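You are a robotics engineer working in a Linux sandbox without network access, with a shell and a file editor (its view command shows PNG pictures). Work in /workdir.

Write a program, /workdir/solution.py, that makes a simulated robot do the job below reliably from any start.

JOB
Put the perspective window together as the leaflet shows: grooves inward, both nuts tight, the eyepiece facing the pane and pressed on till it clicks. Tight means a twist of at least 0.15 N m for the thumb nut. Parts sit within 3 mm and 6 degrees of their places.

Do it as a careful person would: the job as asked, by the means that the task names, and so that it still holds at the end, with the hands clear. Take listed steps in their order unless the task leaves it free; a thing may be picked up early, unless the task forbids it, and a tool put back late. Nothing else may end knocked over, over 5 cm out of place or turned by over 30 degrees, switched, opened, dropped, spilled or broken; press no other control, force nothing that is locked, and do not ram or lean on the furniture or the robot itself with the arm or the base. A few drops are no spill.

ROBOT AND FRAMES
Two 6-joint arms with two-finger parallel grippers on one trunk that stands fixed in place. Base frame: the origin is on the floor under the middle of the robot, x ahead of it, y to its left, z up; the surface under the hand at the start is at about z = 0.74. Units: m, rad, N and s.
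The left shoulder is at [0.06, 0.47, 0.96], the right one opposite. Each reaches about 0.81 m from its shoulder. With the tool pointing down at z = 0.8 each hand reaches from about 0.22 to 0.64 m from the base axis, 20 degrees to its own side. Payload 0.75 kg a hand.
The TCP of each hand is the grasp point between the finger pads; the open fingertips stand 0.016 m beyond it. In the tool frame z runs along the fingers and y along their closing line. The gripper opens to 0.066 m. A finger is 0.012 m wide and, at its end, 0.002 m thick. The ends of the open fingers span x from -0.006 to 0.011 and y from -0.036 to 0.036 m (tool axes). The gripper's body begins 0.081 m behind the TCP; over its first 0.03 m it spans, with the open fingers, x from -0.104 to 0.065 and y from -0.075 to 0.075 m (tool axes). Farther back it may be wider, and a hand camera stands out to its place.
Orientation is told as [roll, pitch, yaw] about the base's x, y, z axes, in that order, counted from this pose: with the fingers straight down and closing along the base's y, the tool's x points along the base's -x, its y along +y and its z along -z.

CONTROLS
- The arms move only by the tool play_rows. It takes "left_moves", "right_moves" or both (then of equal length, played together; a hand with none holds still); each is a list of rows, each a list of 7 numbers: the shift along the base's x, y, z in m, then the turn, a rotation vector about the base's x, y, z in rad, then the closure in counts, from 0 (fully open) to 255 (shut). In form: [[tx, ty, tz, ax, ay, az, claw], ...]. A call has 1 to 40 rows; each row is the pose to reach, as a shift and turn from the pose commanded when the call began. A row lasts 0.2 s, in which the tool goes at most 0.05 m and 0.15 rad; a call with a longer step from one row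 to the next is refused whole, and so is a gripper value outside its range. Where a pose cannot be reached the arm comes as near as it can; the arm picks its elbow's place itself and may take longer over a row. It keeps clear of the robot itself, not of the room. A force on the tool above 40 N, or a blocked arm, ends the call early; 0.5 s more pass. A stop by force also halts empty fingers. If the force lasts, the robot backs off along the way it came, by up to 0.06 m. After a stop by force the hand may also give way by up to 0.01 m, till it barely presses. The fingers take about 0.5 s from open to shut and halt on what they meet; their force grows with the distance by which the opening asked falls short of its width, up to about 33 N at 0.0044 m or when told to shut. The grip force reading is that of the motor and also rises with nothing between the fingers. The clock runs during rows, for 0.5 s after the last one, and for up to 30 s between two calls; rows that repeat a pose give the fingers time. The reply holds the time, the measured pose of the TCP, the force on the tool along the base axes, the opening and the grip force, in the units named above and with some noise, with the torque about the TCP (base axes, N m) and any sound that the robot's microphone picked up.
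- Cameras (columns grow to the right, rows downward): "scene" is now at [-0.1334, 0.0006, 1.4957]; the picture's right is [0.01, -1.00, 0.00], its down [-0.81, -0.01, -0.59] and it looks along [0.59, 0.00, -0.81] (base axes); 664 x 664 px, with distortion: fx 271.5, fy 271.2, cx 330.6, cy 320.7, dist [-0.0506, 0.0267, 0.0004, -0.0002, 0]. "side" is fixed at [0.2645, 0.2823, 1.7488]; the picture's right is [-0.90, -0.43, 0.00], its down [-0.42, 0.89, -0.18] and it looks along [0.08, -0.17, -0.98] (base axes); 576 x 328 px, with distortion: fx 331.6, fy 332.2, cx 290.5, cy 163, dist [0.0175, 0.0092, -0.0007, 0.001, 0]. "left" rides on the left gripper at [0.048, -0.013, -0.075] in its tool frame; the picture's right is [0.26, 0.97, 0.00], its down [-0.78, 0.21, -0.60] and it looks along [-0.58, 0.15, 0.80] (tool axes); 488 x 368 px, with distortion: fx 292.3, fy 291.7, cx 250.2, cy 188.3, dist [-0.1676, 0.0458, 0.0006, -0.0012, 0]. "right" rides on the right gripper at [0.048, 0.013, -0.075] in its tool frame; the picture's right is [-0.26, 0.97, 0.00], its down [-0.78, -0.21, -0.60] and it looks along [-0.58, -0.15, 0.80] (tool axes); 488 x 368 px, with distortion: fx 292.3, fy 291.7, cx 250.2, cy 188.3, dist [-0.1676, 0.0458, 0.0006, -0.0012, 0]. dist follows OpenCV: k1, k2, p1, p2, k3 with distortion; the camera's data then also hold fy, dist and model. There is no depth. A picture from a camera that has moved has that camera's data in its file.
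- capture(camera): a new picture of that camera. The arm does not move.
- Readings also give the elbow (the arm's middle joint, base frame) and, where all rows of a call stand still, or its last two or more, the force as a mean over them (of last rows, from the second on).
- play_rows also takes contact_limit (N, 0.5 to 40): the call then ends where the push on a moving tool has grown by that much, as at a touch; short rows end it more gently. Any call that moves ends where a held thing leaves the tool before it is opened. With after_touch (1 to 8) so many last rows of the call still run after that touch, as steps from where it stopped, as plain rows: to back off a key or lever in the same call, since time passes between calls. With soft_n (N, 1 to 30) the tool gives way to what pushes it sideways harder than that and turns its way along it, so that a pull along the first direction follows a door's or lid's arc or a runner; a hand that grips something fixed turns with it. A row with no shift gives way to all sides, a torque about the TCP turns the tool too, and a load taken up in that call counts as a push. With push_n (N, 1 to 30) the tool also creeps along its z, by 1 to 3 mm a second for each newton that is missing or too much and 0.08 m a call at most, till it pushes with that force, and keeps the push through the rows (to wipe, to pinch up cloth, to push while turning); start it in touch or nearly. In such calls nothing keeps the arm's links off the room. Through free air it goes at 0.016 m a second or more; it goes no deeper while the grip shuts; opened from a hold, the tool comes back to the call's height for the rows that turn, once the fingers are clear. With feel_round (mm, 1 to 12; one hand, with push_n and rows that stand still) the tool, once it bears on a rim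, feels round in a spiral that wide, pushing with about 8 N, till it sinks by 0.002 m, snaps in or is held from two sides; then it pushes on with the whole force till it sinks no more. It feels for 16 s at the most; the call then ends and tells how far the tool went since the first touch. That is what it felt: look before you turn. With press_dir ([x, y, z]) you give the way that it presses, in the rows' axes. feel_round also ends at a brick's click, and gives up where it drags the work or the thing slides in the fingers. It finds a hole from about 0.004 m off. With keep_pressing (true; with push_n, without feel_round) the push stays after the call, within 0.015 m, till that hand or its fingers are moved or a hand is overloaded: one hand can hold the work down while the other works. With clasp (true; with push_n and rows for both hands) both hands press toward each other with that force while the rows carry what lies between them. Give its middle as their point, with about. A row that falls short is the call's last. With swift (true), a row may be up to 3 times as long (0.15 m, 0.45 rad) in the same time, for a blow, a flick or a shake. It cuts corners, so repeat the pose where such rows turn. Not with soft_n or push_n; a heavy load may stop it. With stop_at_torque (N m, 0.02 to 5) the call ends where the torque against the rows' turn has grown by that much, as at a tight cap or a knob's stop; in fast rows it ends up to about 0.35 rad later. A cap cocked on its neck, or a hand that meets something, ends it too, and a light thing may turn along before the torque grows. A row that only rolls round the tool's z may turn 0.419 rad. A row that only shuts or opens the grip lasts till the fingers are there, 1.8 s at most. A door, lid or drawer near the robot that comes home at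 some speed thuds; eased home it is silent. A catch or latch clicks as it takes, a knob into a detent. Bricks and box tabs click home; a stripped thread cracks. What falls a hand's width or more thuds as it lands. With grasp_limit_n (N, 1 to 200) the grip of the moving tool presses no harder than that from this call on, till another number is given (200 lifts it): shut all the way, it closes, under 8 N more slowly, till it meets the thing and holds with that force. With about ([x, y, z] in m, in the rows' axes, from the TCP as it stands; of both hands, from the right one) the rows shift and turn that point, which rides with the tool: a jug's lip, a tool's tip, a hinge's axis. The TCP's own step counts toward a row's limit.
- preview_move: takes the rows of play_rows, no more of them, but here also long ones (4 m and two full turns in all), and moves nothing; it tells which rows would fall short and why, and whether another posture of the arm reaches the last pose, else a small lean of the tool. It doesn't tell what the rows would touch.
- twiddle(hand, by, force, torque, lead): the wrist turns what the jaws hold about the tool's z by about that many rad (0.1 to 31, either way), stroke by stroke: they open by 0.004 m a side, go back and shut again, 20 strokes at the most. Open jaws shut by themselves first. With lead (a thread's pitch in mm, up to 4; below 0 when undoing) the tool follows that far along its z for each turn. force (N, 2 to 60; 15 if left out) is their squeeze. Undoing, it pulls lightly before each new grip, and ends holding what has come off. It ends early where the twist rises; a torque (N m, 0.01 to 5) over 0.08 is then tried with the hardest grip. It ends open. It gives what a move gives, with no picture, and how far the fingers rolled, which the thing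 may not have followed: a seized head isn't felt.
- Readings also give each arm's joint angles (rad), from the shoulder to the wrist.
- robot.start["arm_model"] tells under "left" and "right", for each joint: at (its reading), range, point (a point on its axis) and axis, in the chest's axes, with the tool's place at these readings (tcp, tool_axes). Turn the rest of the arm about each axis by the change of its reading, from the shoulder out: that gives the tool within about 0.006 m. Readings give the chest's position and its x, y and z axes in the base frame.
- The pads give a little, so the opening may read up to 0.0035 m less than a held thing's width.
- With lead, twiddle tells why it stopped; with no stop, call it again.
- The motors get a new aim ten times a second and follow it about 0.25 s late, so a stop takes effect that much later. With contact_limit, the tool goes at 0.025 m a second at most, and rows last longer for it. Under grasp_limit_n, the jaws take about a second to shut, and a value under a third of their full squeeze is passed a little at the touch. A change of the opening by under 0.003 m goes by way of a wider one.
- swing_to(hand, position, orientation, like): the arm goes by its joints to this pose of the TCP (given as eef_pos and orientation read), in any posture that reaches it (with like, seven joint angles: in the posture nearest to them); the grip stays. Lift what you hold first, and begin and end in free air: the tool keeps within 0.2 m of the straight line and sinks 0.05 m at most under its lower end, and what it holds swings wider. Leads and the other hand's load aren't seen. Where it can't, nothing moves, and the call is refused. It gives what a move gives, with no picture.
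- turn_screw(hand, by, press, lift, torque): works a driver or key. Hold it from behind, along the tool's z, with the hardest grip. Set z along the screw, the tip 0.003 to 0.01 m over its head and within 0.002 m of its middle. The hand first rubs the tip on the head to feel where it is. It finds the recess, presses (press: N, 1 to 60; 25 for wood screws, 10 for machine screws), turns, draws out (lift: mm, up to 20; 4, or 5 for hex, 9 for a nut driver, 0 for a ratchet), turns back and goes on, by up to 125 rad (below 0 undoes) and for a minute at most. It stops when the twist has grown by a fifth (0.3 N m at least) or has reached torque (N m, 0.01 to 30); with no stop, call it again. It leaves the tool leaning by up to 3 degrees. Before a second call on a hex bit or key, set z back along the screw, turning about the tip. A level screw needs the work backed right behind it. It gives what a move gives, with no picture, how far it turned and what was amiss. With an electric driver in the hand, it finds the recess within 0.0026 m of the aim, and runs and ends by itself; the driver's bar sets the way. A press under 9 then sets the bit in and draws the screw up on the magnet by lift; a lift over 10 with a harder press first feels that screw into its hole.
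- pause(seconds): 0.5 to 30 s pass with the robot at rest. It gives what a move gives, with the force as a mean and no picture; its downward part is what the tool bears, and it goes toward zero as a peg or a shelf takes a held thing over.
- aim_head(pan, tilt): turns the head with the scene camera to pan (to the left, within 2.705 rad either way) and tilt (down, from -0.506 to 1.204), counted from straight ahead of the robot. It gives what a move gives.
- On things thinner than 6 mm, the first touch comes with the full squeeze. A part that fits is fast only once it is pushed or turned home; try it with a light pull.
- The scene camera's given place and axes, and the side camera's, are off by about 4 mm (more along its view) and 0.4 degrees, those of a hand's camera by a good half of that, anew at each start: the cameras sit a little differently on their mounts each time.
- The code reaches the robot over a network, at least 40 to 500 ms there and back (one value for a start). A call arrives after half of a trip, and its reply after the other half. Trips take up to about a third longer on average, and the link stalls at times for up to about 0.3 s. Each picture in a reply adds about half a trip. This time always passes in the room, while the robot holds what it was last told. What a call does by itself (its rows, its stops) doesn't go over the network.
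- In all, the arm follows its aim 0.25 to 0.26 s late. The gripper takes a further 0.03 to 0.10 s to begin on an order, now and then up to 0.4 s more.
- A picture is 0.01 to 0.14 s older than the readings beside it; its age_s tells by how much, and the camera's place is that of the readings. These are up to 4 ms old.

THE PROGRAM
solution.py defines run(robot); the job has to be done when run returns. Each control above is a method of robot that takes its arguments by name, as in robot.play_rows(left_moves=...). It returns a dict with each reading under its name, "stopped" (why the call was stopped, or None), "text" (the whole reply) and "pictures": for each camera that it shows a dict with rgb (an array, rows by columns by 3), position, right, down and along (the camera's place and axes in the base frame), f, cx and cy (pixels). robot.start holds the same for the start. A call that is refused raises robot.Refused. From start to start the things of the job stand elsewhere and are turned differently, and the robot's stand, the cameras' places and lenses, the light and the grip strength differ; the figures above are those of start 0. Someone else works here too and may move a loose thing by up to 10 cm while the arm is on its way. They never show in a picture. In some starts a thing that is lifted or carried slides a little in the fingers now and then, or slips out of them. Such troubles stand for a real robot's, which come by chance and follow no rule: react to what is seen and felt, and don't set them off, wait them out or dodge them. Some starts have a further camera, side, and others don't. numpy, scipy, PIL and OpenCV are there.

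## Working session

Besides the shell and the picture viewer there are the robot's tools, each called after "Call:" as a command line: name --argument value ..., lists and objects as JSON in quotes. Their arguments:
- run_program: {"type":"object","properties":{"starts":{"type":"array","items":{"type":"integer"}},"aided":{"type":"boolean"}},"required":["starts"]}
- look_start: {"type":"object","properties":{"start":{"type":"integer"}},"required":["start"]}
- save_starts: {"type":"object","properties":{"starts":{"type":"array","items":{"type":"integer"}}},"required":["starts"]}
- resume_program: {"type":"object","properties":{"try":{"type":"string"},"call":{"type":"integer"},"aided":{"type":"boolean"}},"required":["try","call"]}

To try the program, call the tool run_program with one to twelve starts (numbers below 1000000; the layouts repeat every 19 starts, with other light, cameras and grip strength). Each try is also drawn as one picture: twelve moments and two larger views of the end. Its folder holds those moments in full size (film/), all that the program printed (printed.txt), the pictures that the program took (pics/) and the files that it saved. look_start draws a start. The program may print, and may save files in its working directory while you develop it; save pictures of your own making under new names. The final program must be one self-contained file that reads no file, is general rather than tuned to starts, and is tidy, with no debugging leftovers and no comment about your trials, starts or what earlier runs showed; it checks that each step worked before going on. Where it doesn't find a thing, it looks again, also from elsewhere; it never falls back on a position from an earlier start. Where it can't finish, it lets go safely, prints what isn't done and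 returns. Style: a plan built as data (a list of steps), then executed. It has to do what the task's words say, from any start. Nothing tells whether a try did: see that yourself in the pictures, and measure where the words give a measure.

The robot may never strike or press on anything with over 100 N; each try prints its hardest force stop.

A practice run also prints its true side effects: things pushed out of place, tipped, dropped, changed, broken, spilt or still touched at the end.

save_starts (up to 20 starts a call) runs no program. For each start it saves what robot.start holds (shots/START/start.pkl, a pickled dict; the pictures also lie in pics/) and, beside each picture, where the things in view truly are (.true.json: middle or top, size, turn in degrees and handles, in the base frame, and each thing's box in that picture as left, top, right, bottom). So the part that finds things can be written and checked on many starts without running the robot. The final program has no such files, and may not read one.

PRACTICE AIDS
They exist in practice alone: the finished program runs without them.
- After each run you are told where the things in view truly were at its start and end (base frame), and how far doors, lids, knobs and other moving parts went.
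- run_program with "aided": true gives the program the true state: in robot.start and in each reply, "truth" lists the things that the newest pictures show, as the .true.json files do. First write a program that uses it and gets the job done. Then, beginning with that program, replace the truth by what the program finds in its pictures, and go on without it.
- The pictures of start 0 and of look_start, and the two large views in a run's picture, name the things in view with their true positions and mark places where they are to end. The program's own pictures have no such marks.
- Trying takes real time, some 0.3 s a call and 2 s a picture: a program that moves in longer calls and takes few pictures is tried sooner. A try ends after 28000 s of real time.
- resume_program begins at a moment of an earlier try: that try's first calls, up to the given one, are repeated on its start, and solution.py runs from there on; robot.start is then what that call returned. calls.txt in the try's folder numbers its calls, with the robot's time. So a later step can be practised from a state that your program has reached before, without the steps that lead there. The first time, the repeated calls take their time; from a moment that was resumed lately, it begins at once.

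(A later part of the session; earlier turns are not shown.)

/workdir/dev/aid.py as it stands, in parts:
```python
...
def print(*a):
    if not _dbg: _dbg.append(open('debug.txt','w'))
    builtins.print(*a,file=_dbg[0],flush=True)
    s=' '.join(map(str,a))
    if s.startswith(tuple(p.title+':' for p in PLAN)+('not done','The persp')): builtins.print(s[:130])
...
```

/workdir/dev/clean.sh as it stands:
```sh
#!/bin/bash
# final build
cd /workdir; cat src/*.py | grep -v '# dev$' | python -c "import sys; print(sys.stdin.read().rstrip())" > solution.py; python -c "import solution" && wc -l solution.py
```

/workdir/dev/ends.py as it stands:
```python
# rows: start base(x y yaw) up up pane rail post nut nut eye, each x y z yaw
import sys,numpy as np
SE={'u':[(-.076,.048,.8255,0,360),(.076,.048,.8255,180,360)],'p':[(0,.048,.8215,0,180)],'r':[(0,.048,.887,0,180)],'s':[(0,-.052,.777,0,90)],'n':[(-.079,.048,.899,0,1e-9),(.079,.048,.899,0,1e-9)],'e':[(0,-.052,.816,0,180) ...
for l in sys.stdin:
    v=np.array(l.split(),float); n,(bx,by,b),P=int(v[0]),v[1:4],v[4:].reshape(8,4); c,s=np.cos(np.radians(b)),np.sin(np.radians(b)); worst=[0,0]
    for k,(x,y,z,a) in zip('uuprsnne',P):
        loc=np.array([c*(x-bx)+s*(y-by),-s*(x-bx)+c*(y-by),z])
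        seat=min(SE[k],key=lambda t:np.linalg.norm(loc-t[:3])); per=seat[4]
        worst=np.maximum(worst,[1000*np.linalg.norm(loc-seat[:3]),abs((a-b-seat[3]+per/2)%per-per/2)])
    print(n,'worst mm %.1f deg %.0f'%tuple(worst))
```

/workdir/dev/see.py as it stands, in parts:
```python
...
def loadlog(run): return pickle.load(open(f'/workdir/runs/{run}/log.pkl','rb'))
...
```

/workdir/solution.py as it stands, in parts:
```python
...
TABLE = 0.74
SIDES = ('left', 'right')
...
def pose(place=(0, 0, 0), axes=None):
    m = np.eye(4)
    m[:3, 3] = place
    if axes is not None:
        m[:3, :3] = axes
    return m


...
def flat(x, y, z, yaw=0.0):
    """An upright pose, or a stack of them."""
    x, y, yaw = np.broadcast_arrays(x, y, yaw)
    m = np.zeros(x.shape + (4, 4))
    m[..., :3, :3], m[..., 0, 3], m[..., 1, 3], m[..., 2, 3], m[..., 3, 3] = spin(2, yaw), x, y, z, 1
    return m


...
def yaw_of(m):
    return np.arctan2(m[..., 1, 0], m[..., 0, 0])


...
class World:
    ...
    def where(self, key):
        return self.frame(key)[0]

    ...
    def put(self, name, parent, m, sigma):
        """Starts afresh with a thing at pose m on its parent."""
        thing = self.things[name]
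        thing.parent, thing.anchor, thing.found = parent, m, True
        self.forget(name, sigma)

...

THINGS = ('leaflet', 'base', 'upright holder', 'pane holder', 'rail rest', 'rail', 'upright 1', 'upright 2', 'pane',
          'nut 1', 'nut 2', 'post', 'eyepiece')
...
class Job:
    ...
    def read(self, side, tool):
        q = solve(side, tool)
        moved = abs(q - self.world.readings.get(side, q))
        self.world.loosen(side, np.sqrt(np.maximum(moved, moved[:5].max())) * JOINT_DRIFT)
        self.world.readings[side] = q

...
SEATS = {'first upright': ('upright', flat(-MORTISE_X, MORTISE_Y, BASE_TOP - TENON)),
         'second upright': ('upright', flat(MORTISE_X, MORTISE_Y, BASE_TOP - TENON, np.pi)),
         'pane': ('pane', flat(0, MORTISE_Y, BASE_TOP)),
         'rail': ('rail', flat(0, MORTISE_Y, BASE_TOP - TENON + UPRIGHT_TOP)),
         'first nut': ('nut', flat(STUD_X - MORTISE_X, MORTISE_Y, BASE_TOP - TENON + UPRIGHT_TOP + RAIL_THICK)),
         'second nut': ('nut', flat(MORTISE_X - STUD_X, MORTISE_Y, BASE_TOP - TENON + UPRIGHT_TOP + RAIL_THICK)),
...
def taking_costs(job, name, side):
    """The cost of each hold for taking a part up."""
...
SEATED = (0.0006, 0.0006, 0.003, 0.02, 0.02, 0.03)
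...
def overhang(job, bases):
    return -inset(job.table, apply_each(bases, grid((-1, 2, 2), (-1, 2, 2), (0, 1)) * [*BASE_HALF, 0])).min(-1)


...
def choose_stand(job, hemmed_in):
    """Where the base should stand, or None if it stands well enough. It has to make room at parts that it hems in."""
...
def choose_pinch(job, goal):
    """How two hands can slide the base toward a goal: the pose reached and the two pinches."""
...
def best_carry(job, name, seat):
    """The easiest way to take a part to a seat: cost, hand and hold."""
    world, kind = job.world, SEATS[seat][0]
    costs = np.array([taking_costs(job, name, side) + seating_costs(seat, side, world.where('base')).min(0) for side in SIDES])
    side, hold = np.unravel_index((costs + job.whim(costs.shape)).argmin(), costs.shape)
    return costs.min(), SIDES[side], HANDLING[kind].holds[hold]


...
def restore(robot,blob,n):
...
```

Call:
resume_program --try "051_start235" --call 623 --aided true

```text
start 235: the program ran to its end; ended at 2140 s after 318 calls; force stops 0; side effects: pw nut1 on the floor; picture: runs/056_start235/film.png
truly, at the start (base frame, m): window base middle [0.447, 0.043, 0.751], turned 48.0 degrees; grooved upright middle [0.401, 0.422, 0.825], turned -169.0 degrees; grooved upright middle [0.412, 0.368, 0.825], turned -169.0 degrees; grid pane middle [0.511, -0.237, 0.805], turned -85.0 degrees; top rail middle [0.343, -0.322, 0.759], turned -72.0 degrees; sight post middle [0.292, 0.041, 0.769], turned 129.0 degrees; thumb nut middle [0.501, 0.227, 0.747], turned -86.0 degrees; thumb nut middle [0.546, 0.304, 0.747], turned -70.0 degrees; eyepiece middle [0.615, 0.102, 0.76], turned 125.0 degrees; upright holder middle [0.412, 0.368, 0.751], turned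 -79.0 degrees; pane holder middle [0.511, -0.237, 0.753], turned -85.0 degrees; rail rest middle [0.343, -0.322, 0.747], turned -72.0 degrees; leaflet middle [0.783, 0.124, 0.873], turned -84.0 degrees
truly, at the end (base frame, m): window base middle [0.349, -0.031, 0.751], turned 47.0 degrees; grooved upright middle [0.254, -0.055, 0.824], turned 47.0 degrees; grooved upright middle [0.368, 0.056, 0.827], turned -134.0 degrees; grid pane middle [0.335, -0.026, 0.791], turned 42.0 degrees; top rail middle [0.326, -0.035, 0.803], turned -115.0 degrees; sight post middle [0.147, -0.074, 0.054], turned -41.0 degrees; thumb nut middle [0.31, 0.211, 0.752], turned 104.0 degrees; thumb nut middle [0.186, -0.104, 0.007], turned -154.0 degrees; eyepiece middle [0.615, 0.102, 0.76], turned 125.0 degrees; upright holder middle [0.41, 0.368, 0.751], turned -79.0 degrees; rail rest middle [0.343, -0.322, 0.747], turned -72.0 degrees; pane holder middle [0.51, -0.237, 0.753], turned -84.0 degrees
find the parts: cannot find the rail and the post
find the parts: cannot find the rail and the post
find the parts: cannot find the rail and the post
find the parts: cannot find the rail and the post
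find the parts: cannot find the rail and the post
not done 0 t 2134.3
```

```bash
cd /workdir; ls runs/056_start235/film; ls runs/056_start235/pics | grep png | head -8; head -12 runs/056_start235/debug.txt | cut -c1-200; python - <<'E'
from dev.see import *
L=loadlog('056_start235')
for e in L[:2]:
    print(e['cam'],e['t'])
    for t in e.get('truth') or []: print('  ',t['name'],t['centre'],t['tilt'])
E
```

```text
00_334s.png
01_422s.png
02_523s.png
03_646s.png
04_800s.png
05_998s.png
06_1168s.png
07_1442s.png
08_1620s.png
09_1845s.png
10_2007s.png
11_2140s.png
1001_right.png
1003_right.png
1005_right.png
1006_scene.png
687_left.png
688_right.png
691_scene.png
693_left.png
== checkpoint 0 call 2 t 1484.2
find the parts: cannot find the rail and the post
** find the parts False base [349. -31.] 47 est [-3.   5.2  0. ] first nut [ 229.4  145.6 -149. ] 57 real 159 cpu 34
== checkpoint 0 call 61 t 1614.4
find the parts: cannot find the rail and the post
** find the parts False base [349. -31.] 47 est [-2.8  5.4 -0.4] first nut [ 229.4  145.6 -149. ] 57 real 324 cpu 64
== checkpoint 0 call 124 t 1745.3
find the parts: cannot find the rail and the post
** find the parts False base [349. -31.] 47 est [-2.8  5.4 -0.5] first nut [ 229.4  145.6 -149. ] 57 real 488 cpu 94
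== checkpoint 0 call 187 t 1877.4
find the parts: cannot find the rail and the post
** find the parts False base [349. -31.] 47 est [-2.7  5.3 -0.2] first nut [ 229.4  145.6 -149. ] 57 real 650 cpu 121
scene 1484.2
   window base [0.349, -0.031, 0.751] 2
   grooved upright [0.254, -0.055, 0.824] 7
   grooved upright [0.368, 0.056, 0.827] 2
   grid pane [0.335, -0.026, 0.791] 89
   top rail [0.326, -0.035, 0.803] 21
   sight post [0.147, -0.074, 0.054] 90
   thumb nut [0.31, 0.211, 0.752] 90
   thumb nut [0.186, -0.104, 0.007] 0
   eyepiece [0.615, 0.102, 0.76] 0
   upright holder [0.41, 0.368, 0.751] 0
   rail rest [0.343, -0.322, 0.747] 0
   pane holder [0.51, -0.237, 0.753] 0
left 1492.6
   window base [0.349, -0.031, 0.751] 2
   grooved upright [0.254, -0.055, 0.824] 7
   grooved upright [0.368, 0.056, 0.827] 2
   grid pane [0.335, -0.026, 0.791] 89
   top rail [0.326, -0.035, 0.803] 21
   sight post [0.147, -0.074, 0.054] 90
   thumb nut [0.31, 0.211, 0.752] 90
   thumb nut [0.186, -0.104, 0.007] 0
   eyepiece [0.615, 0.102, 0.76] 0
   rail rest [0.343, -0.322, 0.747] 0
   upright holder [0.41, 0.368, 0.751] 0
   pane holder [0.51, -0.237, 0.753] 0
   leaflet [0.783, 0.124, 0.873] 0
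```

View /workdir/runs/056_start235/film.png

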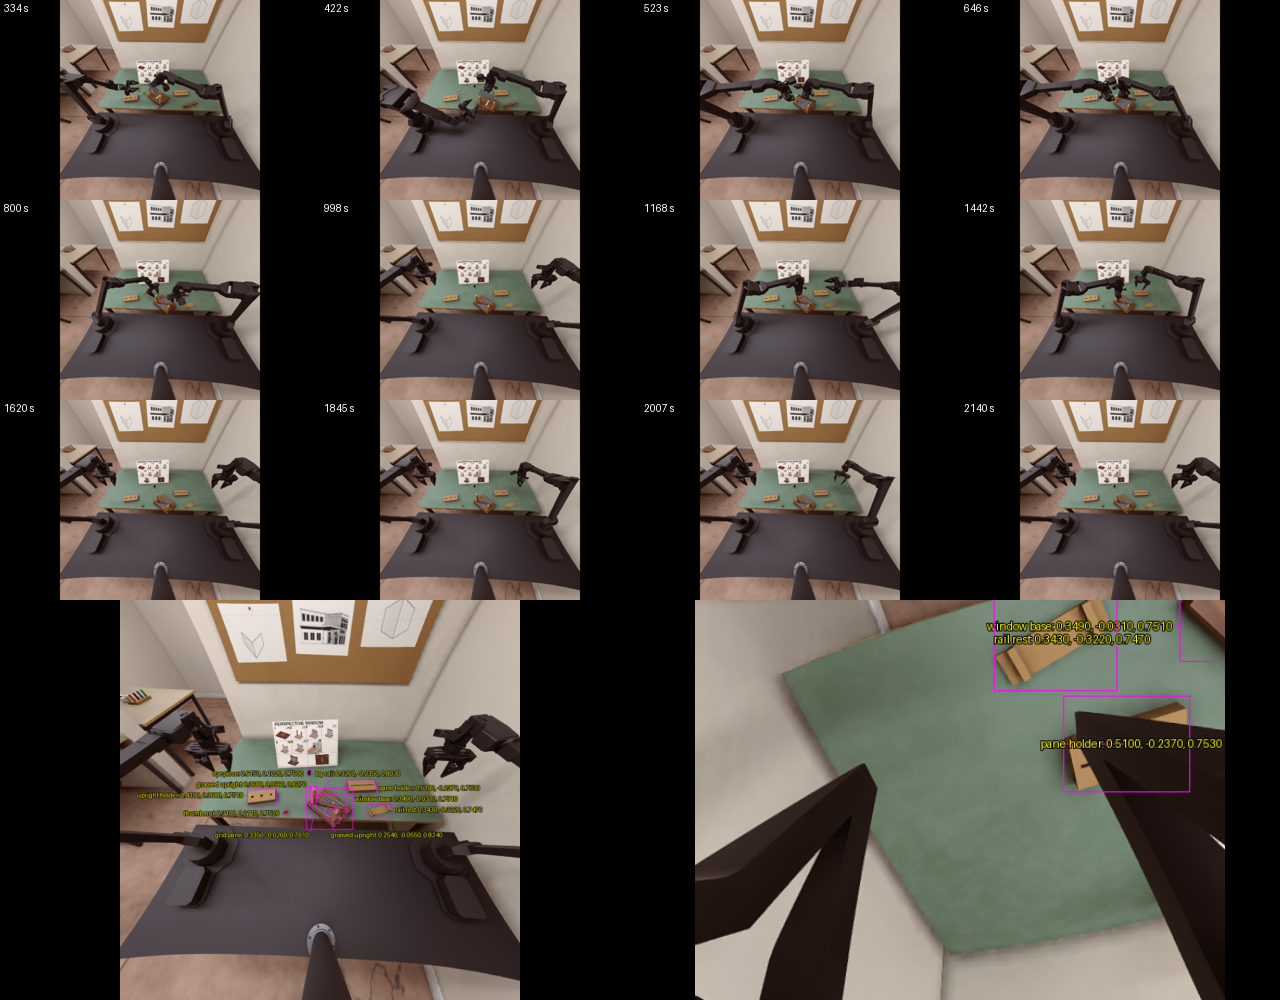

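```bash
cd /workdir; ls runs/055_start235/ck*; cat > /tmp/t.py <<'E'
import glob,zlib,base64,time
from solution import *
from builtins import print
f=sorted(glob.glob('runs/055_start235/ck_*_4.pkl'))[0]
class R: start={}; Refused=Exception
for x,y,yaw in ((.35,-.03,47),(.34,-.05,70),(.36,-.04,25),(.39,.03,90),(.38,.0,70)):
    job=restore(R,base64.b85encode(zlib.compress(open(f,'rb').read())),0); w=job.world; job.failures=Counter()
    job.fitted={}
    for seat,name in zip(SEATS,('upright 1','upright 2','pane','rail','nut 1','nut 2')):
        w.put(name,'base',SEATS[seat][1],SEATED); job.fitted[seat]=name
    w.put('base',None,flat(x,y,TABLE,np.radians(yaw)),SEATED); job.setbacks=1
    # the post just behind the frame
    p=w.where('base')@pose((0.02,0.094,0)); w.put('post',None,flat(*p[:2,3],TABLE,2.2),SEATED)
    t=time.time(); hem=not np.isfinite([taking_costs(job,'post',s) for s in SIDES]).any()
    out=f"{x,y,yaw} post {p[:2,3].round(3)} over {overhang(job,w.where('base'))*1000:.0f} hemmed {hem}"
    try:
        g=choose_stand(job,['post'])
        if g is not None:
            end,pinches=choose_pinch(job,g); out+=f" goal {g[:2,3]*1000} {np.degrees(yaw_of(g)):.0f} end {end[:2,3]*1000}"
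            w.put('base',None,g,SEATED); out+=f" then carry {best_carry(job,'post','post')[0]:.2f} take {np.min([taking_costs(job,'post',s) for s in SIDES]):.2f} again {choose_stand(job,['post']) is not None}"
    except Trouble as e: out+=' '+str(e)
    print(out,f'{time.time()-t:.0f}s')
E
cd /tmp && cp -r /workdir/runs/055_start235 /tmp/r55 2>/dev/null; cd /workdir; python /tmp/t.py; rm -f debug.txt; rm -rf /tmp/r55
```

```text
runs/055_start235/ck_14_1.pkl
runs/055_start235/ck_15_2.pkl
runs/055_start235/ck_211_4.pkl
runs/055_start235/ck_2_0.pkl
runs/055_start235/ck_53_3.pkl
runs/055_start235/ck_91_4.pkl
(0.35, -0.03, 47) post [0.3 0. ] over 54 hemmed False goal [420. -50.] 45 end [420. -50.] then carry 0.17 take 0.02 again False 11s
(0.34, -0.05, 70) post [0.3 0. ] over 46 hemmed True goal [460. -25.] 15 end [394.  -38.8] then carry 0.18 take 0.00 again False 10s
(0.36, -0.04, 25) post [0.3 0.1] over 43 hemmed True goal [520.  -0.] -15 end [520.  -0.] then carry 0.33 take 0.00 again False 9s
(0.39, 0.03, 90) post [0.3 0.1] over -36 hemmed False goal [440. 125.] 105 end [440. 125.] then carry 0.02 take 0.00 again False 12s
(0.38, 0.0, 70) post [0.3 0.1] over 5 hemmed False goal [460. 125.] 90 end [460. 125.] then carry 0.09 take 0.00 again False 11s
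```

```bash
cd /workdir; dev/clean.sh; diff bak/solution_050.py solution.py; grep -nE "# dev|open\(|pickle|truth" solution.py; cp solution.py bak/solution_057.py; rm -rf bak/src_057; cp -r src bak/src_057
```

```text
2314 solution.py
328c328
< PANE_HEIGHT, RAIL_THICK, NUT_HEIGHT, POST_TOP = 0.119, 0.010, 0.014, 0.048
---
> PANE_HEIGHT, MESH, RAIL_THICK, NUT_HEIGHT, POST_TOP = 0.119, 0.02, 0.010, 0.014, 0.048
356,357c356,357
<         s.bar((0.02 * k, 0, 0.001), (0.02 * k, 0, PANE_HEIGHT - 0.001), (0.0006, 0.0021, 0))
<     for z in PANE_HEIGHT / 2 + 0.02 * np.arange(-2, 3):
---
>         s.bar((MESH * k, 0, 0.001), (MESH * k, 0, PANE_HEIGHT - 0.001), (0.0006, 0.0021, 0))
>     for z in PANE_HEIGHT / 2 + MESH * np.arange(-2, 3):
532a533,540
>     def support(self, shape, m, blockers):
>         """By how much the edge points that the picture bears out outweigh the others."""
>         points, normals = self.outline(shape, m, blockers)
>         if len(points) < 12:
>             return 0.0
>         offset, strength = self.nearest_edges(self.pixels(apply(m, points)), normals, 1.5)
>         return np.sum(strength * (abs(offset) < 0.9) - 0.4)
> 
1196a1205,1206
>         if thing.kind == 'pane' and thing.parent in (*SIDES, 'base') and 'pane' not in self.fitted:
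>             self.count_rows(view, thing, found['pose'])
1198a1209,1215
>     def count_rows(self, view, pane, m):
>         """The grid also matches where it is off by whole rows; its true place accounts for the most lines."""
>         world, blockers = self.world, self.world.blockers(view, pane.name)
>         room = int(np.clip((world.where(pane.name)[2, 3] + 0.005 - TABLE - BASE_TOP) / MESH, 0, 2))
>         rows = max(range(-room, 3), key=lambda k: view.support(pane.shape, m @ pose(k * MESH * UP), blockers) + 8 * (k == 0))
>         world.turn(pane.name, pose(rows * MESH * UP))
> 
1204c1221
<         if recognised(moved) and moved['fit'] > max(found['fit'] + 0.08, least):
---
>         if recognised(moved) and moved['fit'] > max(found['fit'] + 0.08 if recognised(found) else 0, least):
1521c1538
<     arm.rise(0.025 + (how.entry if rest == 'base' else how.lift))
---
>     arm.rise(0.035 + (how.entry if rest == 'base' else how.lift))
1618a1636,1639
>     def above(self, height):
>         """Like over, but drawn in toward the shoulder as far as reach asks."""
>         return forward(self.arm.side, self.arm.lifted(solve(self.arm.side, self.over(0)), height))
> 
1647,1648c1668,1670
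<         job, arm = self.job, self.arm
<         job.go(arm.side, forward(arm.side, arm.lifted(solve(arm.side, self.over(0)), 0.03)))
---
>         """Stops well above the seat and the studs beside it, to see how the part lies in the fingers."""
>         job, arm, studs = self.job, self.arm, (STUD_TOP - UPRIGHT_TOP) * (self.kind == 'pane')
>         job.go(arm.side, self.above(0.03 + studs))
1653a1676,1677
>         if studs:
>             arm.glide(self.above(0.03))
1948,1949c1972,1973
< def choose_stand(job):
<     """Where the base should stand, or None if it stands well enough."""
---
> def choose_stand(job, hemmed_in):
>     """Where the base should stand, or None if it stands well enough. It has to make room at parts that it hems in."""
1968a1993,1994
>     for name in hemmed_in:
>         costs += 100 * (0.08 - base_gaps(bases, world.where(name)[None, :3, 3])[:, 0]).clip(0)
2125c2151
< def stand_base(job):
---
> def stand_base(job, hemmed_in=()):
2129c2155
<         goal = choose_stand(job)
---
>         goal = choose_stand(job, hemmed_in)
2174c2200,2203
<         move_part(job, name, [seat], world.where('base')[None])
---
>         if job.setbacks and not np.isfinite([taking_costs(job, name, side) for side in SIDES]).any():
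>             stand_base(job, hemmed_in=[name])
>         else:
>             move_part(job, name, [seat], world.where('base')[None])
2206c2235
<         height = TABLE + 0.2 - min([arm.tool[2, 3]] + [world.where(t.name)[2, 3] for t in load])
---
>         height = TABLE + 0.2 - min([arm.tool[2, 3]] + [world.where(t.name)[2, 3] - 0.03 for t in load])
```

Call:
run_program --starts '[236,237,238,239,240,241,242,243,244,245,246,247]'

```text
start 236: the program ran to its end; ended at 1426 s after 575 calls; force stops 0; side effects: none; picture: runs/057_start236/film.png
truly, at the start (base frame, m): window base middle [0.488, 0.001, 0.751], turned -170.0 degrees; grooved upright middle [0.516, 0.338, 0.825], turned -146.0 degrees; grooved upright middle [0.547, 0.292, 0.825], turned -146.0 degrees; grid pane middle [0.447, -0.337, 0.805], turned -55.0 degrees; top rail middle [0.281, -0.2, 0.759], turned -91.0 degrees; sight post middle [0.3, 0.097, 0.769], turned -70.0 degrees; thumb nut middle [0.339, 0.5, 0.747], turned 14.0 degrees; thumb nut middle [0.432, 0.134, 0.747], turned 133.0 degrees; eyepiece middle [0.499, -0.175, 0.76], turned -48.0 degrees; rail rest middle [0.281, -0.2, 0.747], turned -91.0 degrees; upright holder middle [0.547, 0.292, 0.751], turned -56.0 degrees; pane holder middle [0.447, -0.337, 0.753], turned -55.0 degrees
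truly, at the end (base frame, m): window base middle [0.405, -0.006, 0.751], turned 157.0 degrees; grooved upright middle [0.316, -0.021, 0.825], turned -26.0 degrees; grooved upright middle [0.456, -0.08, 0.825], turned 155.0 degrees; grid pane middle [0.386, -0.051, 0.821], turned -23.0 degrees; top rail middle [0.386, -0.05, 0.887], turned -22.0 degrees; sight post middle [0.425, 0.041, 0.777], turned 67.0 degrees; thumb nut middle [0.313, -0.02, 0.899], turned -5.0 degrees; thumb nut middle [0.459, -0.081, 0.899], turned -16.0 degrees; eyepiece middle [0.425, 0.041, 0.816], turned -23.0 degrees; pane holder middle [0.447, -0.338, 0.753], turned -55.0 degrees; rail rest middle [0.281, -0.2, 0.747], turned -91.0 degrees; upright holder middle [0.546, 0.292, 0.751], turned -56.0 degrees
tighten the second nut: the base is not recognised from above
The perspective window is put together.

start 237: the program ran to its end; ended at 1593 s after 688 calls; force stops 0; side effects: none; picture: runs/057_start237/film.png
truly, at the start (base frame, m): window base middle [0.489, -0.027, 0.751], turned -79.0 degrees; grooved upright middle [0.534, 0.387, 0.825], turned 172.0 degrees; grooved upright middle [0.526, 0.332, 0.825], turned 172.0 degrees; grid pane middle [0.465, -0.303, 0.805], turned -85.0 degrees; top rail middle [0.344, -0.288, 0.759], turned -70.0 degrees; sight post middle [0.348, 0.462, 0.769], turned -31.0 degrees; thumb nut middle [0.43, 0.366, 0.747], turned -68.0 degrees; thumb nut middle [0.333, 0.131, 0.747], turned 13.0 degrees; eyepiece middle [0.585, -0.229, 0.76], turned 115.0 degrees; upright holder middle [0.526, 0.332, 0.751], turned -98.0 degrees; rail rest middle [0.344, -0.288, 0.747], turned -70.0 degrees; pane holder middle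 [0.465, -0.303, 0.753], turned -85.0 degrees
truly, at the end (base frame, m): window base middle [0.385, 0.032, 0.751], turned -93.0 degrees; grooved upright middle [0.43, -0.045, 0.825], turned 86.0 degrees; grooved upright middle [0.436, 0.106, 0.826], turned -95.0 degrees; grid pane middle [0.433, 0.03, 0.821], turned 88.0 degrees; top rail middle [0.434, 0.03, 0.887], turned 87.0 degrees; sight post middle [0.333, 0.035, 0.777], turned -93.0 degrees; thumb nut middle [0.429, -0.048, 0.899], turned -96.0 degrees; thumb nut middle [0.437, 0.108, 0.899], turned -75.0 degrees; eyepiece middle [0.333, 0.035, 0.816], turned -93.0 degrees; rail rest middle [0.344, -0.288, 0.747], turned -70.0 degrees; pane holder middle [0.464, -0.303, 0.753], turned -85.0 degrees; upright holder middle [0.526, 0.332, 0.751], turned -97.0 degrees
set the base within reach: the base is not where it was
The perspective window is put together.

start 238: the program ran to its end; ended at 1410 s after 558 calls; force stops 0; side effects: none; picture: runs/057_start238/film.png
truly, at the start (base frame, m): window base middle [0.499, -0.076, 0.751], turned -89.0 degrees; grooved upright middle [0.463, 0.264, 0.825], turned 153.0 degrees; grooved upright middle [0.438, 0.215, 0.825], turned 153.0 degrees; grid pane middle [0.576, -0.312, 0.805], turned -66.0 degrees; top rail middle [0.365, -0.338, 0.759], turned -52.0 degrees; sight post middle [0.323, -0.102, 0.769], turned 48.0 degrees; thumb nut middle [0.334, 0.36, 0.747], turned 107.0 degrees; thumb nut middle [0.446, 0.34, 0.747], turned 35.0 degrees; eyepiece middle [0.545, 0.08, 0.76], turned 47.0 degrees; upright holder middle [0.438, 0.215, 0.751], turned -117.0 degrees; rail rest middle [0.365, -0.338, 0.747], turned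 -52.0 degrees; pane holder middle [0.576, -0.312, 0.753], turned -66.0 degrees
truly, at the end (base frame, m): window base middle [0.422, -0.037, 0.751], turned 54.0 degrees; grooved upright middle [0.338, -0.07, 0.825], turned 52.0 degrees; grooved upright middle [0.427, 0.053, 0.825], turned -128.0 degrees; grid pane middle [0.383, -0.009, 0.821], turned 54.0 degrees; top rail middle [0.382, -0.009, 0.887], turned 55.0 degrees; sight post middle [0.463, -0.067, 0.777], turned 54.0 degrees; thumb nut middle [0.336, -0.072, 0.899], turned -117.0 degrees; thumb nut middle [0.429, 0.055, 0.899], turned 23.0 degrees; eyepiece middle [0.463, -0.067, 0.816], turned 55.0 degrees; rail rest middle [0.365, -0.338, 0.747], turned -52.0 degrees; upright holder middle [0.435, 0.217, 0.751], turned -116.0 degrees; pane holder middle [0.575, -0.313, 0.753], turned -66.0 degrees
start the first nut: the nut 1 is not where it was
The perspective window is put together.

start 239: the program ran to its end; ended at 1410 s after 570 calls; force stops 0; side effects: none; picture: runs/057_start239/film.png
truly, at the start (base frame, m): window base middle [0.446, -0.015, 0.751], turned -179.0 degrees; grooved upright middle [0.358, 0.271, 0.825], turned -167.0 degrees; grooved upright middle [0.37, 0.218, 0.825], turned -167.0 degrees; grid pane middle [0.431, -0.389, 0.805], turned -110.0 degrees; top rail middle [0.318, -0.346, 0.759], turned -97.0 degrees; sight post middle [0.627, 0.277, 0.769], turned -163.0 degrees; thumb nut middle [0.47, 0.321, 0.747], turned 121.0 degrees; thumb nut middle [0.51, 0.142, 0.747], turned -28.0 degrees; eyepiece middle [0.508, -0.146, 0.76], turned 90.0 degrees; upright holder middle [0.37, 0.218, 0.751], turned -77.0 degrees; rail rest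 middle [0.318, -0.346, 0.747], turned -97.0 degrees
truly, at the end (base frame, m): window base middle [0.349, 0.007, 0.751], turned 178.0 degrees; grooved upright middle [0.272, -0.038, 0.825], turned -5.0 degrees; grooved upright middle [0.423, -0.044, 0.825], turned 175.0 degrees; grid pane middle [0.348, -0.041, 0.821], turned -2.0 degrees; top rail middle [0.347, -0.041, 0.887], turned 178.0 degrees; sight post middle [0.351, 0.059, 0.777], turned 177.0 degrees; thumb nut middle [0.269, -0.037, 0.899], turned 39.0 degrees; thumb nut middle [0.426, -0.044, 0.899], turned -66.0 degrees; eyepiece middle [0.351, 0.059, 0.816], turned -3.0 degrees; rail rest middle [0.318, -0.346, 0.747], turned -97.0 degrees; pane holder middle [0.43, -0.389, 0.753], turned -110.0 degrees; upright holder middle [0.37, 0.218, 0.751], turned -77.0 degrees
start the first nut: the nut 1 is not where it was
The perspective window is put together.

start 240: the program ran to its end; ended at 1592 s after 709 calls; force stops 0; side effects: none; picture: runs/057_start240/film.png
truly, at the start (base frame, m): window base middle [0.526, -0.01, 0.751], turned -179.0 degrees; grooved upright middle [0.309, 0.298, 0.825], turned -143.0 degrees; grooved upright middle [0.342, 0.254, 0.825], turned -143.0 degrees; grid pane middle [0.465, -0.352, 0.805], turned -63.0 degrees; top rail middle [0.334, -0.323, 0.759], turned -90.0 degrees; sight post middle [0.459, -0.132, 0.769], turned -90.0 degrees; thumb nut middle [0.351, 0.014, 0.747], turned 52.0 degrees; thumb nut middle [0.469, 0.332, 0.747], turned -21.0 degrees; eyepiece middle [0.281, -0.242, 0.76], turned -165.0 degrees; pane holder middle [0.465, -0.352, 0.753], turned -63.0 degrees; rail rest middle [0.334, -0.323,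 0.747], turned -90.0 degrees; upright holder middle [0.342, 0.254, 0.751], turned -53.0 degrees; leaflet middle [0.761, -0.098, 0.873], turned -85.0 degrees
truly, at the end (base frame, m): window base middle [0.381, -0.033, 0.751], turned 52.0 degrees; grooved upright middle [0.39, 0.056, 0.825], turned -131.0 degrees; grooved upright middle [0.297, -0.064, 0.825], turned 50.0 degrees; grid pane middle [0.343, -0.004, 0.821], turned 53.0 degrees; top rail middle [0.343, -0.004, 0.887], turned -127.0 degrees; sight post middle [0.422, -0.066, 0.777], turned -128.0 degrees; thumb nut middle [0.295, -0.067, 0.899], turned 20.0 degrees; thumb nut middle [0.392, 0.058, 0.899], turned -117.0 degrees; eyepiece middle [0.422, -0.066, 0.816], turned -127.0 degrees; rail rest middle [0.334, -0.323, 0.747], turned -90.0 degrees; upright holder middle [0.341, 0.255, 0.751], turned -53.0 degrees; pane holder middle [0.464, -0.352, 0.753], turned -62.0 degrees
The perspective window is put together.

start 241: the program ran to its end; ended at 1350 s after 565 calls; force stops 0; side effects: none; picture: runs/057_start241/film.png
truly, at the start (base frame, m): window base middle [0.515, -0.078, 0.751], turned -90.0 degrees; grooved upright middle [0.552, 0.35, 0.825], turned -170.0 degrees; grooved upright middle [0.561, 0.296, 0.825], turned -170.0 degrees; grid pane middle [0.5, -0.296, 0.805], turned -85.0 degrees; top rail middle [0.332, -0.262, 0.759], turned -97.0 degrees; sight post middle [0.381, 0.149, 0.769], turned -14.0 degrees; thumb nut middle [0.441, 0.173, 0.747], turned -57.0 degrees; thumb nut middle [0.52, 0.146, 0.747], turned -81.0 degrees; eyepiece middle [0.31, 0.202, 0.76], turned 23.0 degrees; rail rest middle [0.332, -0.262, 0.747], turned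 -97.0 degrees; upright holder middle [0.561, 0.296, 0.751], turned -80.0 degrees; pane holder middle [0.5, -0.296, 0.753], turned -85.0 degrees
truly, at the end (base frame, m): window base middle [0.378, -0.001, 0.751], turned -98.0 degrees; grooved upright middle [0.415, -0.083, 0.825], turned 79.0 degrees; grooved upright middle [0.436, 0.068, 0.825], turned -101.0 degrees; grid pane middle [0.425, -0.007, 0.822], turned 82.0 degrees; top rail middle [0.426, -0.007, 0.887], turned 82.0 degrees; sight post middle [0.326, 0.007, 0.777], turned -98.0 degrees; thumb nut middle [0.436, 0.071, 0.899], turned -123.0 degrees; thumb nut middle [0.414, -0.086, 0.899], turned -83.0 degrees; eyepiece middle [0.326, 0.007, 0.816], turned -98.0 degrees; rail rest middle [0.332, -0.262, 0.747], turned -97.0 degrees; pane holder middle [0.499, -0.296, 0.753], turned -85.0 degrees; upright holder middle [0.561, 0.296, 0.751], turned -80.0 degrees
The perspective window is put together.

start 242: the program ran to its end; ended at 1301 s after 532 calls; force stops 0; side effects: none; picture: runs/057_start242/film.png
truly, at the start (base frame, m): window base middle [0.466, -0.087, 0.751], turned 68.0 degrees; grooved upright middle [0.512, 0.353, 0.825], turned -155.0 degrees; grooved upright middle [0.536, 0.303, 0.825], turned -155.0 degrees; grid pane middle [0.463, -0.387, 0.805], turned -98.0 degrees; top rail middle [0.343, -0.384, 0.759], turned -63.0 degrees; sight post middle [0.46, 0.143, 0.769], turned -1.0 degrees; thumb nut middle [0.354, 0.133, 0.747], turned 145.0 degrees; thumb nut middle [0.502, 0.16, 0.747], turned -121.0 degrees; eyepiece middle [0.269, -0.096, 0.76], turned -126.0 degrees; pane holder middle [0.463, -0.387, 0.753], turned -98.0 degrees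; rail rest middle [0.343, -0.384, 0.747], turned -63.0 degrees
truly, at the end (base frame, m): window base middle [0.393, -0.046, 0.751], turned 66.0 degrees; grooved upright middle [0.381, 0.043, 0.825], turned -117.0 degrees; grooved upright middle [0.318, -0.096, 0.825], turned 64.0 degrees; grid pane middle [0.35, -0.027, 0.821], turned -114.0 degrees; top rail middle [0.349, -0.025, 0.887], turned 66.0 degrees; sight post middle [0.441, -0.068, 0.777], turned -115.0 degrees; thumb nut middle [0.317, -0.098, 0.899], turned -108.0 degrees; thumb nut middle [0.383, 0.045, 0.899], turned -105.0 degrees; eyepiece middle [0.441, -0.068, 0.816], turned -115.0 degrees; rail rest middle [0.343, -0.384, 0.747], turned -63.0 degrees; pane holder middle [0.462, -0.387, 0.753], turned -98.0 degrees; upright holder middle [0.534, 0.303, 0.751], turned -65.0 degrees
set the base within reach: the base is not where it was
The perspective window is put together.

start 243: the program ran to its end; ended at 1293 s after 520 calls; force stops 0; side effects: none; picture: runs/057_start243/film.png
truly, at the start (base frame, m): window base middle [0.485, -0.069, 0.751], turned 36.0 degrees; grooved upright middle [0.417, 0.356, 0.825], turned 171.0 degrees; grooved upright middle [0.409, 0.301, 0.825], turned 171.0 degrees; grid pane middle [0.471, -0.338, 0.805], turned -56.0 degrees; top rail middle [0.344, -0.302, 0.759], turned -89.0 degrees; sight post middle [0.293, 0.262, 0.769], turned -50.0 degrees; thumb nut middle [0.511, 0.464, 0.747], turned 104.0 degrees; thumb nut middle [0.326, 0.114, 0.747], turned -117.0 degrees; eyepiece middle [0.292, -0.116, 0.76], turned 173.0 degrees; rail rest middle [0.344, -0.302, 0.747], turned -89.0 degrees; upright holder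 middle [0.409, 0.301, 0.751], turned -99.0 degrees; pane holder middle [0.471, -0.338, 0.753], turned -56.0 degrees
truly, at the end (base frame, m): window base middle [0.398, 0.002, 0.751], turned 30.0 degrees; grooved upright middle [0.308, 0.005, 0.825], turned 28.0 degrees; grooved upright middle [0.439, 0.082, 0.825], turned -153.0 degrees; grid pane middle [0.373, 0.044, 0.821], turned -149.0 degrees; top rail middle [0.373, 0.043, 0.887], turned 31.0 degrees; sight post middle [0.424, -0.042, 0.777], turned -151.0 degrees; thumb nut middle [0.305, 0.004, 0.899], turned 0.0 degrees; thumb nut middle [0.442, 0.083, 0.899], turned -84.0 degrees; eyepiece middle [0.424, -0.042, 0.816], turned -150.0 degrees; rail rest middle [0.344, -0.302, 0.747], turned -89.0 degrees; upright holder middle [0.407, 0.302, 0.751], turned -98.0 degrees; pane holder middle [0.471, -0.339, 0.753], turned -56.0 degrees
The perspective window is put together.

start 244: the program ran to its end; ended at 1198 s after 510 calls; force stops 0; side effects: none; picture: runs/057_start244/film.png
truly, at the start (base frame, m): window base middle [0.466, 0.118, 0.751], turned -97.0 degrees; grooved upright middle [0.388, 0.39, 0.825], turned -154.0 degrees; grooved upright middle [0.413, 0.341, 0.825], turned -154.0 degrees; grid pane middle [0.47, -0.225, 0.805], turned -93.0 degrees; top rail middle [0.338, -0.262, 0.759], turned -103.0 degrees; sight post middle [0.294, 0.014, 0.769], turned 97.0 degrees; thumb nut middle [0.225, -0.078, 0.747], turned 64.0 degrees; thumb nut middle [0.256, 0.108, 0.747], turned -130.0 degrees; eyepiece middle [0.338, 0.002, 0.76], turned -149.0 degrees; upright holder middle [0.413, 0.341, 0.751], turned -64.0 degrees; rail rest middle [0.338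, -0.262, 0.747], turned -103.0 degrees; pane holder middle [0.47, -0.225, 0.753], turned -93.0 degrees
truly, at the end (base frame, m): window base middle [0.385, 0.029, 0.751], turned -104.0 degrees; grooved upright middle [0.414, -0.056, 0.826], turned 74.0 degrees; grooved upright middle [0.45, 0.091, 0.826], turned -106.0 degrees; grid pane middle [0.432, 0.017, 0.822], turned 76.0 degrees; top rail middle [0.433, 0.017, 0.887], turned 76.0 degrees; sight post middle [0.335, 0.041, 0.777], turned -14.0 degrees; thumb nut middle [0.413, -0.059, 0.899], turned -41.0 degrees; thumb nut middle [0.451, 0.094, 0.899], turned -96.0 degrees; eyepiece middle [0.335, 0.041, 0.816], turned -104.0 degrees; upright holder middle [0.412, 0.341, 0.751], turned -64.0 degrees; rail rest middle [0.338, -0.262, 0.747], turned -103.0 degrees; pane holder middle [0.469, -0.225, 0.753], turned -93.0 degrees
The perspective window is put together.

start 245: the program ran to its end; ended at 1163 s after 509 calls; force stops 0; side effects: none; picture: runs/057_start245/film.png
truly, at the start (base frame, m): window base middle [0.492, -0.102, 0.751], turned -78.0 degrees; grooved upright middle [0.526, 0.249, 0.825], turned 164.0 degrees; grooved upright middle [0.511, 0.196, 0.825], turned 164.0 degrees; grid pane middle [0.503, -0.494, 0.805], turned -90.0 degrees; top rail middle [0.318, -0.421, 0.759], turned -55.0 degrees; sight post middle [0.391, 0.29, 0.769], turned 178.0 degrees; thumb nut middle [0.411, 0.168, 0.747], turned -117.0 degrees; thumb nut middle [0.361, -0.13, 0.747], turned 8.0 degrees; eyepiece middle [0.356, -0.008, 0.76], turned 161.0 degrees; upright holder middle [0.511, 0.196, 0.751], turned -106.0 degrees; rail rest middle [0.318, -0.421, 0.747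], turned -55.0 degrees; pane holder middle [0.503, -0.494, 0.753], turned -90.0 degrees
truly, at the end (base frame, m): window base middle [0.317, 0.003, 0.751], turned -91.0 degrees; grooved upright middle [0.363, -0.074, 0.825], turned 86.0 degrees; grooved upright middle [0.366, 0.078, 0.825], turned -93.0 degrees; grid pane middle [0.365, 0.002, 0.821], turned -91.0 degrees; top rail middle [0.365, 0.002, 0.887], turned -91.0 degrees; sight post middle [0.265, 0.004, 0.777], turned 88.0 degrees; thumb nut middle [0.367, 0.081, 0.899], turned -165.0 degrees; thumb nut middle [0.363, -0.077, 0.899], turned 55.0 degrees; eyepiece middle [0.265, 0.004, 0.816], turned 89.0 degrees; rail rest middle [0.318, -0.421, 0.747], turned -55.0 degrees; pane holder middle [0.501, -0.494, 0.753], turned -90.0 degrees; upright holder middle [0.509, 0.197, 0.751], turned -105.0 degrees
The perspective window is put together.

start 246: the program ran to its end; ended at 1174 s after 497 calls; force stops 0; side effects: none; picture: runs/057_start246/film.png
truly, at the start (base frame, m): window base middle [0.523, -0.036, 0.751], turned 79.0 degrees; grooved upright middle [0.452, 0.348, 0.825], turned 167.0 degrees; grooved upright middle [0.44, 0.294, 0.825], turned 167.0 degrees; grid pane middle [0.492, -0.369, 0.805], turned -102.0 degrees; top rail middle [0.369, -0.387, 0.759], turned -96.0 degrees; sight post middle [0.288, 0.319, 0.769], turned -42.0 degrees; thumb nut middle [0.351, 0.195, 0.747], turned 149.0 degrees; thumb nut middle [0.283, 0.05, 0.747], turned -22.0 degrees; eyepiece middle [0.367, -0.058, 0.76], turned 69.0 degrees; pane holder middle [0.492, -0.369, 0.753], turned -102.0 degrees; rail rest middle [0.369, -0.387, 0.747], turned -96.0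 degrees; upright holder middle [0.44, 0.294, 0.751], turned -103.0 degrees
truly, at the end (base frame, m): window base middle [0.382, -0.043, 0.751], turned 56.0 degrees; grooved upright middle [0.3, -0.079, 0.825], turned 54.0 degrees; grooved upright middle [0.384, 0.047, 0.825], turned -126.0 degrees; grid pane middle [0.342, -0.016, 0.821], turned -123.0 degrees; top rail middle [0.342, -0.016, 0.887], turned -123.0 degrees; sight post middle [0.425, -0.072, 0.777], turned -123.0 degrees; thumb nut middle [0.385, 0.049, 0.899], turned 62.0 degrees; thumb nut middle [0.298, -0.082, 0.899], turned -86.0 degrees; eyepiece middle [0.425, -0.072, 0.816], turned 56.0 degrees; rail rest middle [0.369, -0.387, 0.747], turned -96.0 degrees; upright holder middle [0.438, 0.295, 0.751], turned -103.0 degrees; pane holder middle [0.491, -0.369, 0.753], turned -102.0 degrees
The perspective window is put together.

start 247: the program ran to its end; ended at 1702 s after 763 calls; force stops 0; side effects: none; picture: runs/057_start247/film.png
truly, at the start (base frame, m): window base middle [0.512, 0.025, 0.751], turned 81.0 degrees; grooved upright middle [0.352, 0.388, 0.825], turned -166.0 degrees; grooved upright middle [0.365, 0.334, 0.825], turned -166.0 degrees; grid pane middle [0.422, -0.218, 0.805], turned -86.0 degrees; top rail middle [0.308, -0.163, 0.759], turned -106.0 degrees; sight post middle [0.377, 0.026, 0.769], turned 35.0 degrees; thumb nut middle [0.3, 0.059, 0.747], turned -164.0 degrees; thumb nut middle [0.539, 0.322, 0.747], turned -161.0 degrees; eyepiece middle [0.508, -0.125, 0.76], turned 60.0 degrees; rail rest middle [0.308, -0.163, 0.747], turned -106.0 degrees; pane holder middle [0.422, -0.218, 0.753], turned -86.0 degrees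; upright holder middle [0.365, 0.334, 0.751], turned -76.0 degrees
truly, at the end (base frame, m): window base middle [0.398, 0.109, 0.751], turned 93.0 degrees; grooved upright middle [0.354, 0.03, 0.825], turned 91.0 degrees; grooved upright middle [0.346, 0.182, 0.825], turned -90.0 degrees; grid pane middle [0.35, 0.106, 0.821], turned 94.0 degrees; top rail middle [0.349, 0.107, 0.887], turned 93.0 degrees; sight post middle [0.45, 0.112, 0.777], turned 93.0 degrees; thumb nut middle [0.346, 0.185, 0.899], turned 154.0 degrees; thumb nut middle [0.354, 0.027, 0.899], turned 98.0 degrees; eyepiece middle [0.45, 0.112, 0.816], turned 93.0 degrees; upright holder middle [0.365, 0.335, 0.751], turned -76.0 degrees; pane holder middle [0.421, -0.218, 0.753], turned -86.0 degrees; rail rest middle [0.308, -0.163, 0.747], turned -106.0 degrees
set the base within reach: the nut 1 is not where it was
slide the pane down the grooves: the pane does not go home
slide the pane down the grooves: the right hand is held up
The perspective window is put together.
```

```bash
cd /workdir; python dev/ends.py <<'E'
236 .405 -.006 157 .316 -.021 .825 -26 .456 -.08 .825 155 .386 -.051 .821 -23 .386 -.05 .887 -22 .425 .041 .777 67 .313 -.02 .899 -5 .459 -.081 .899 -16 .425 .041 .816 -23
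237 .385 .032 -93 .43 -.045 .825 86 .436 .106 .826 -95 .433 .03 .821 88 .434 .03 .887 87 .333 .035 .777 -93 .429 -.048 .899 -96 .437 .108 .899 -75 .333 .035 .816 -93
238 .422 -.037 54 .338 -.07 .825 52 .427 .053 .825 -128 .383 -.009 .821 54 .382 -.009 .887 55 .463 -.067 .777 54 .336 -.072 .899 -117 .429 .055 .899 23 .463 -.067 .816 55
239 .349 .007 178 .272 -.038 .825 -5 .423 -.044 .825 175 .348 -.041 .821 -2 .347 -.041 .887 178 .351 .059 .777 177 .269 -.037 .899 39 .426 -.044 .899 -66 .351 .059 .816 -3
240 .381 -.033 52 .39 .056 .825 -131 .297 -.064 .825 50 .343 -.004 .821 53 .343 -.004 .887 -127 .422 -.066 .777 -128 .295 -.067 .899 20 .392 .058 .899 -117 .422 -.066 .816 -127
241 .378 -.001 -98 .415 -.083 .825 79 .436 .068 .825 -101 .425 -.007 .822 82 .426 -.007 .887 82 .326 .007 .777 -98 .436 .071 .899 -123 .414 -.086 .899 -83 .326 .007 .816 -98
242 .393 -.046 66 .381 .043 .825 -117 .318 -.096 .825 64 .35 -.027 .821 -114 .349 -.025 .887 66 .441 -.068 .777 -115 .317 -.098 .899 -108 .383 .045 .899 -105 .441 -.068 .816 -115
243 .398 .002 30 .308 .005 .825 28 .439 .082 .825 -153 .373 .044 .821 -149 .373 .043 .887 31 .424 -.042 .777 -151 .305 .004 .899 0 .442 .083 .899 -84 .424 -.042 .816 -150
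244 .385 .029 -104 .414 -.056 .826 74 .45 .091 .826 -106 .432 .017 .822 76 .433 .017 .887 76 .335 .041 .777 -14 .413 -.059 .899 -41 .451 .094 .899 -96 .335 .041 .816 -104
245 .317 .003 -91 .363 -.074 .825 86 .366 .078 .825 -93 .365 .002 .821 -91 .365 .002 .887 -91 .265 .004 .777 88 .367 .081 .899 -165 .363 -.077 .899 55 .265 .004 .816 89
246 .382 -.043 56 .3 -.079 .825 54 .384 .047 .825 -126 .342 -.016 .821 -123 .342 -.016 .887 -123 .425 -.072 .777 -123 .385 .049 .899 62 .298 -.082 .899 -86 .425 -.072 .816 56
247 .398 .109 93 .354 .03 .825 91 .346 .182 .825 -90 .35 .106 .821 94 .349 .107 .887 93 .45 .112 .777 93 .346 .185 .899 154 .354 .027 .899 98 .45 .112 .816 93
E
python - <<'E'
import cv2,glob,numpy as np
ims=[]
for s in range(236,248):
    f=sorted(glob.glob(f'/workdir/runs/057_start{s}/film/11_*.png'))[0]; im=cv2.imread(f)
    im=cv2.resize(im[120:290,170:470],None,fx=1.6,fy=1.6,interpolation=cv2.INTER_CUBIC); cv2.putText(im,str(s),(3,16),0,.6,(0,255,255),2); ims.append(im)
cv2.imwrite('/tmp/m.png',np.vstack([np.hstack(ims[i:i+3]) for i in range(0,12,3)]))
ims=[]
for s in range(236,248):
    f=sorted(glob.glob(f'/workdir/runs/057_start{s}/pics/*.png'),key=lambda p:int(p.split('/')[-1].split('_')[0]))[-1]; im=np.ascontiguousarray(cv2.imread(f)[::-1,::-1])
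    im=cv2.resize(im,(390,294)); cv2.putText(im,str(s),(3,16),0,.6,(0,255,255),2); ims.append(im)
cv2.imwrite('/tmp/n.png',np.vstack([np.hstack(ims[i:i+4]) for i in range(0,12,4)]))
E
cmp solution.py bak/solution_057.py && cmp solution.py runs/057_start236/solution.py && echo same
```

```text
236 worst mm 1.0 deg 3
237 worst mm 1.8 deg 2
238 worst mm 1.2 deg 2
239 worst mm 1.4 deg 3
240 worst mm 1.4 deg 3
241 worst mm 1.0 deg 3
242 worst mm 1.9 deg 3
243 worst mm 1.2 deg 3
244 worst mm 1.5 deg 2
245 worst mm 0.9 deg 3
246 worst mm 1.4 deg 2
247 worst mm 1.2 deg 3
same
```

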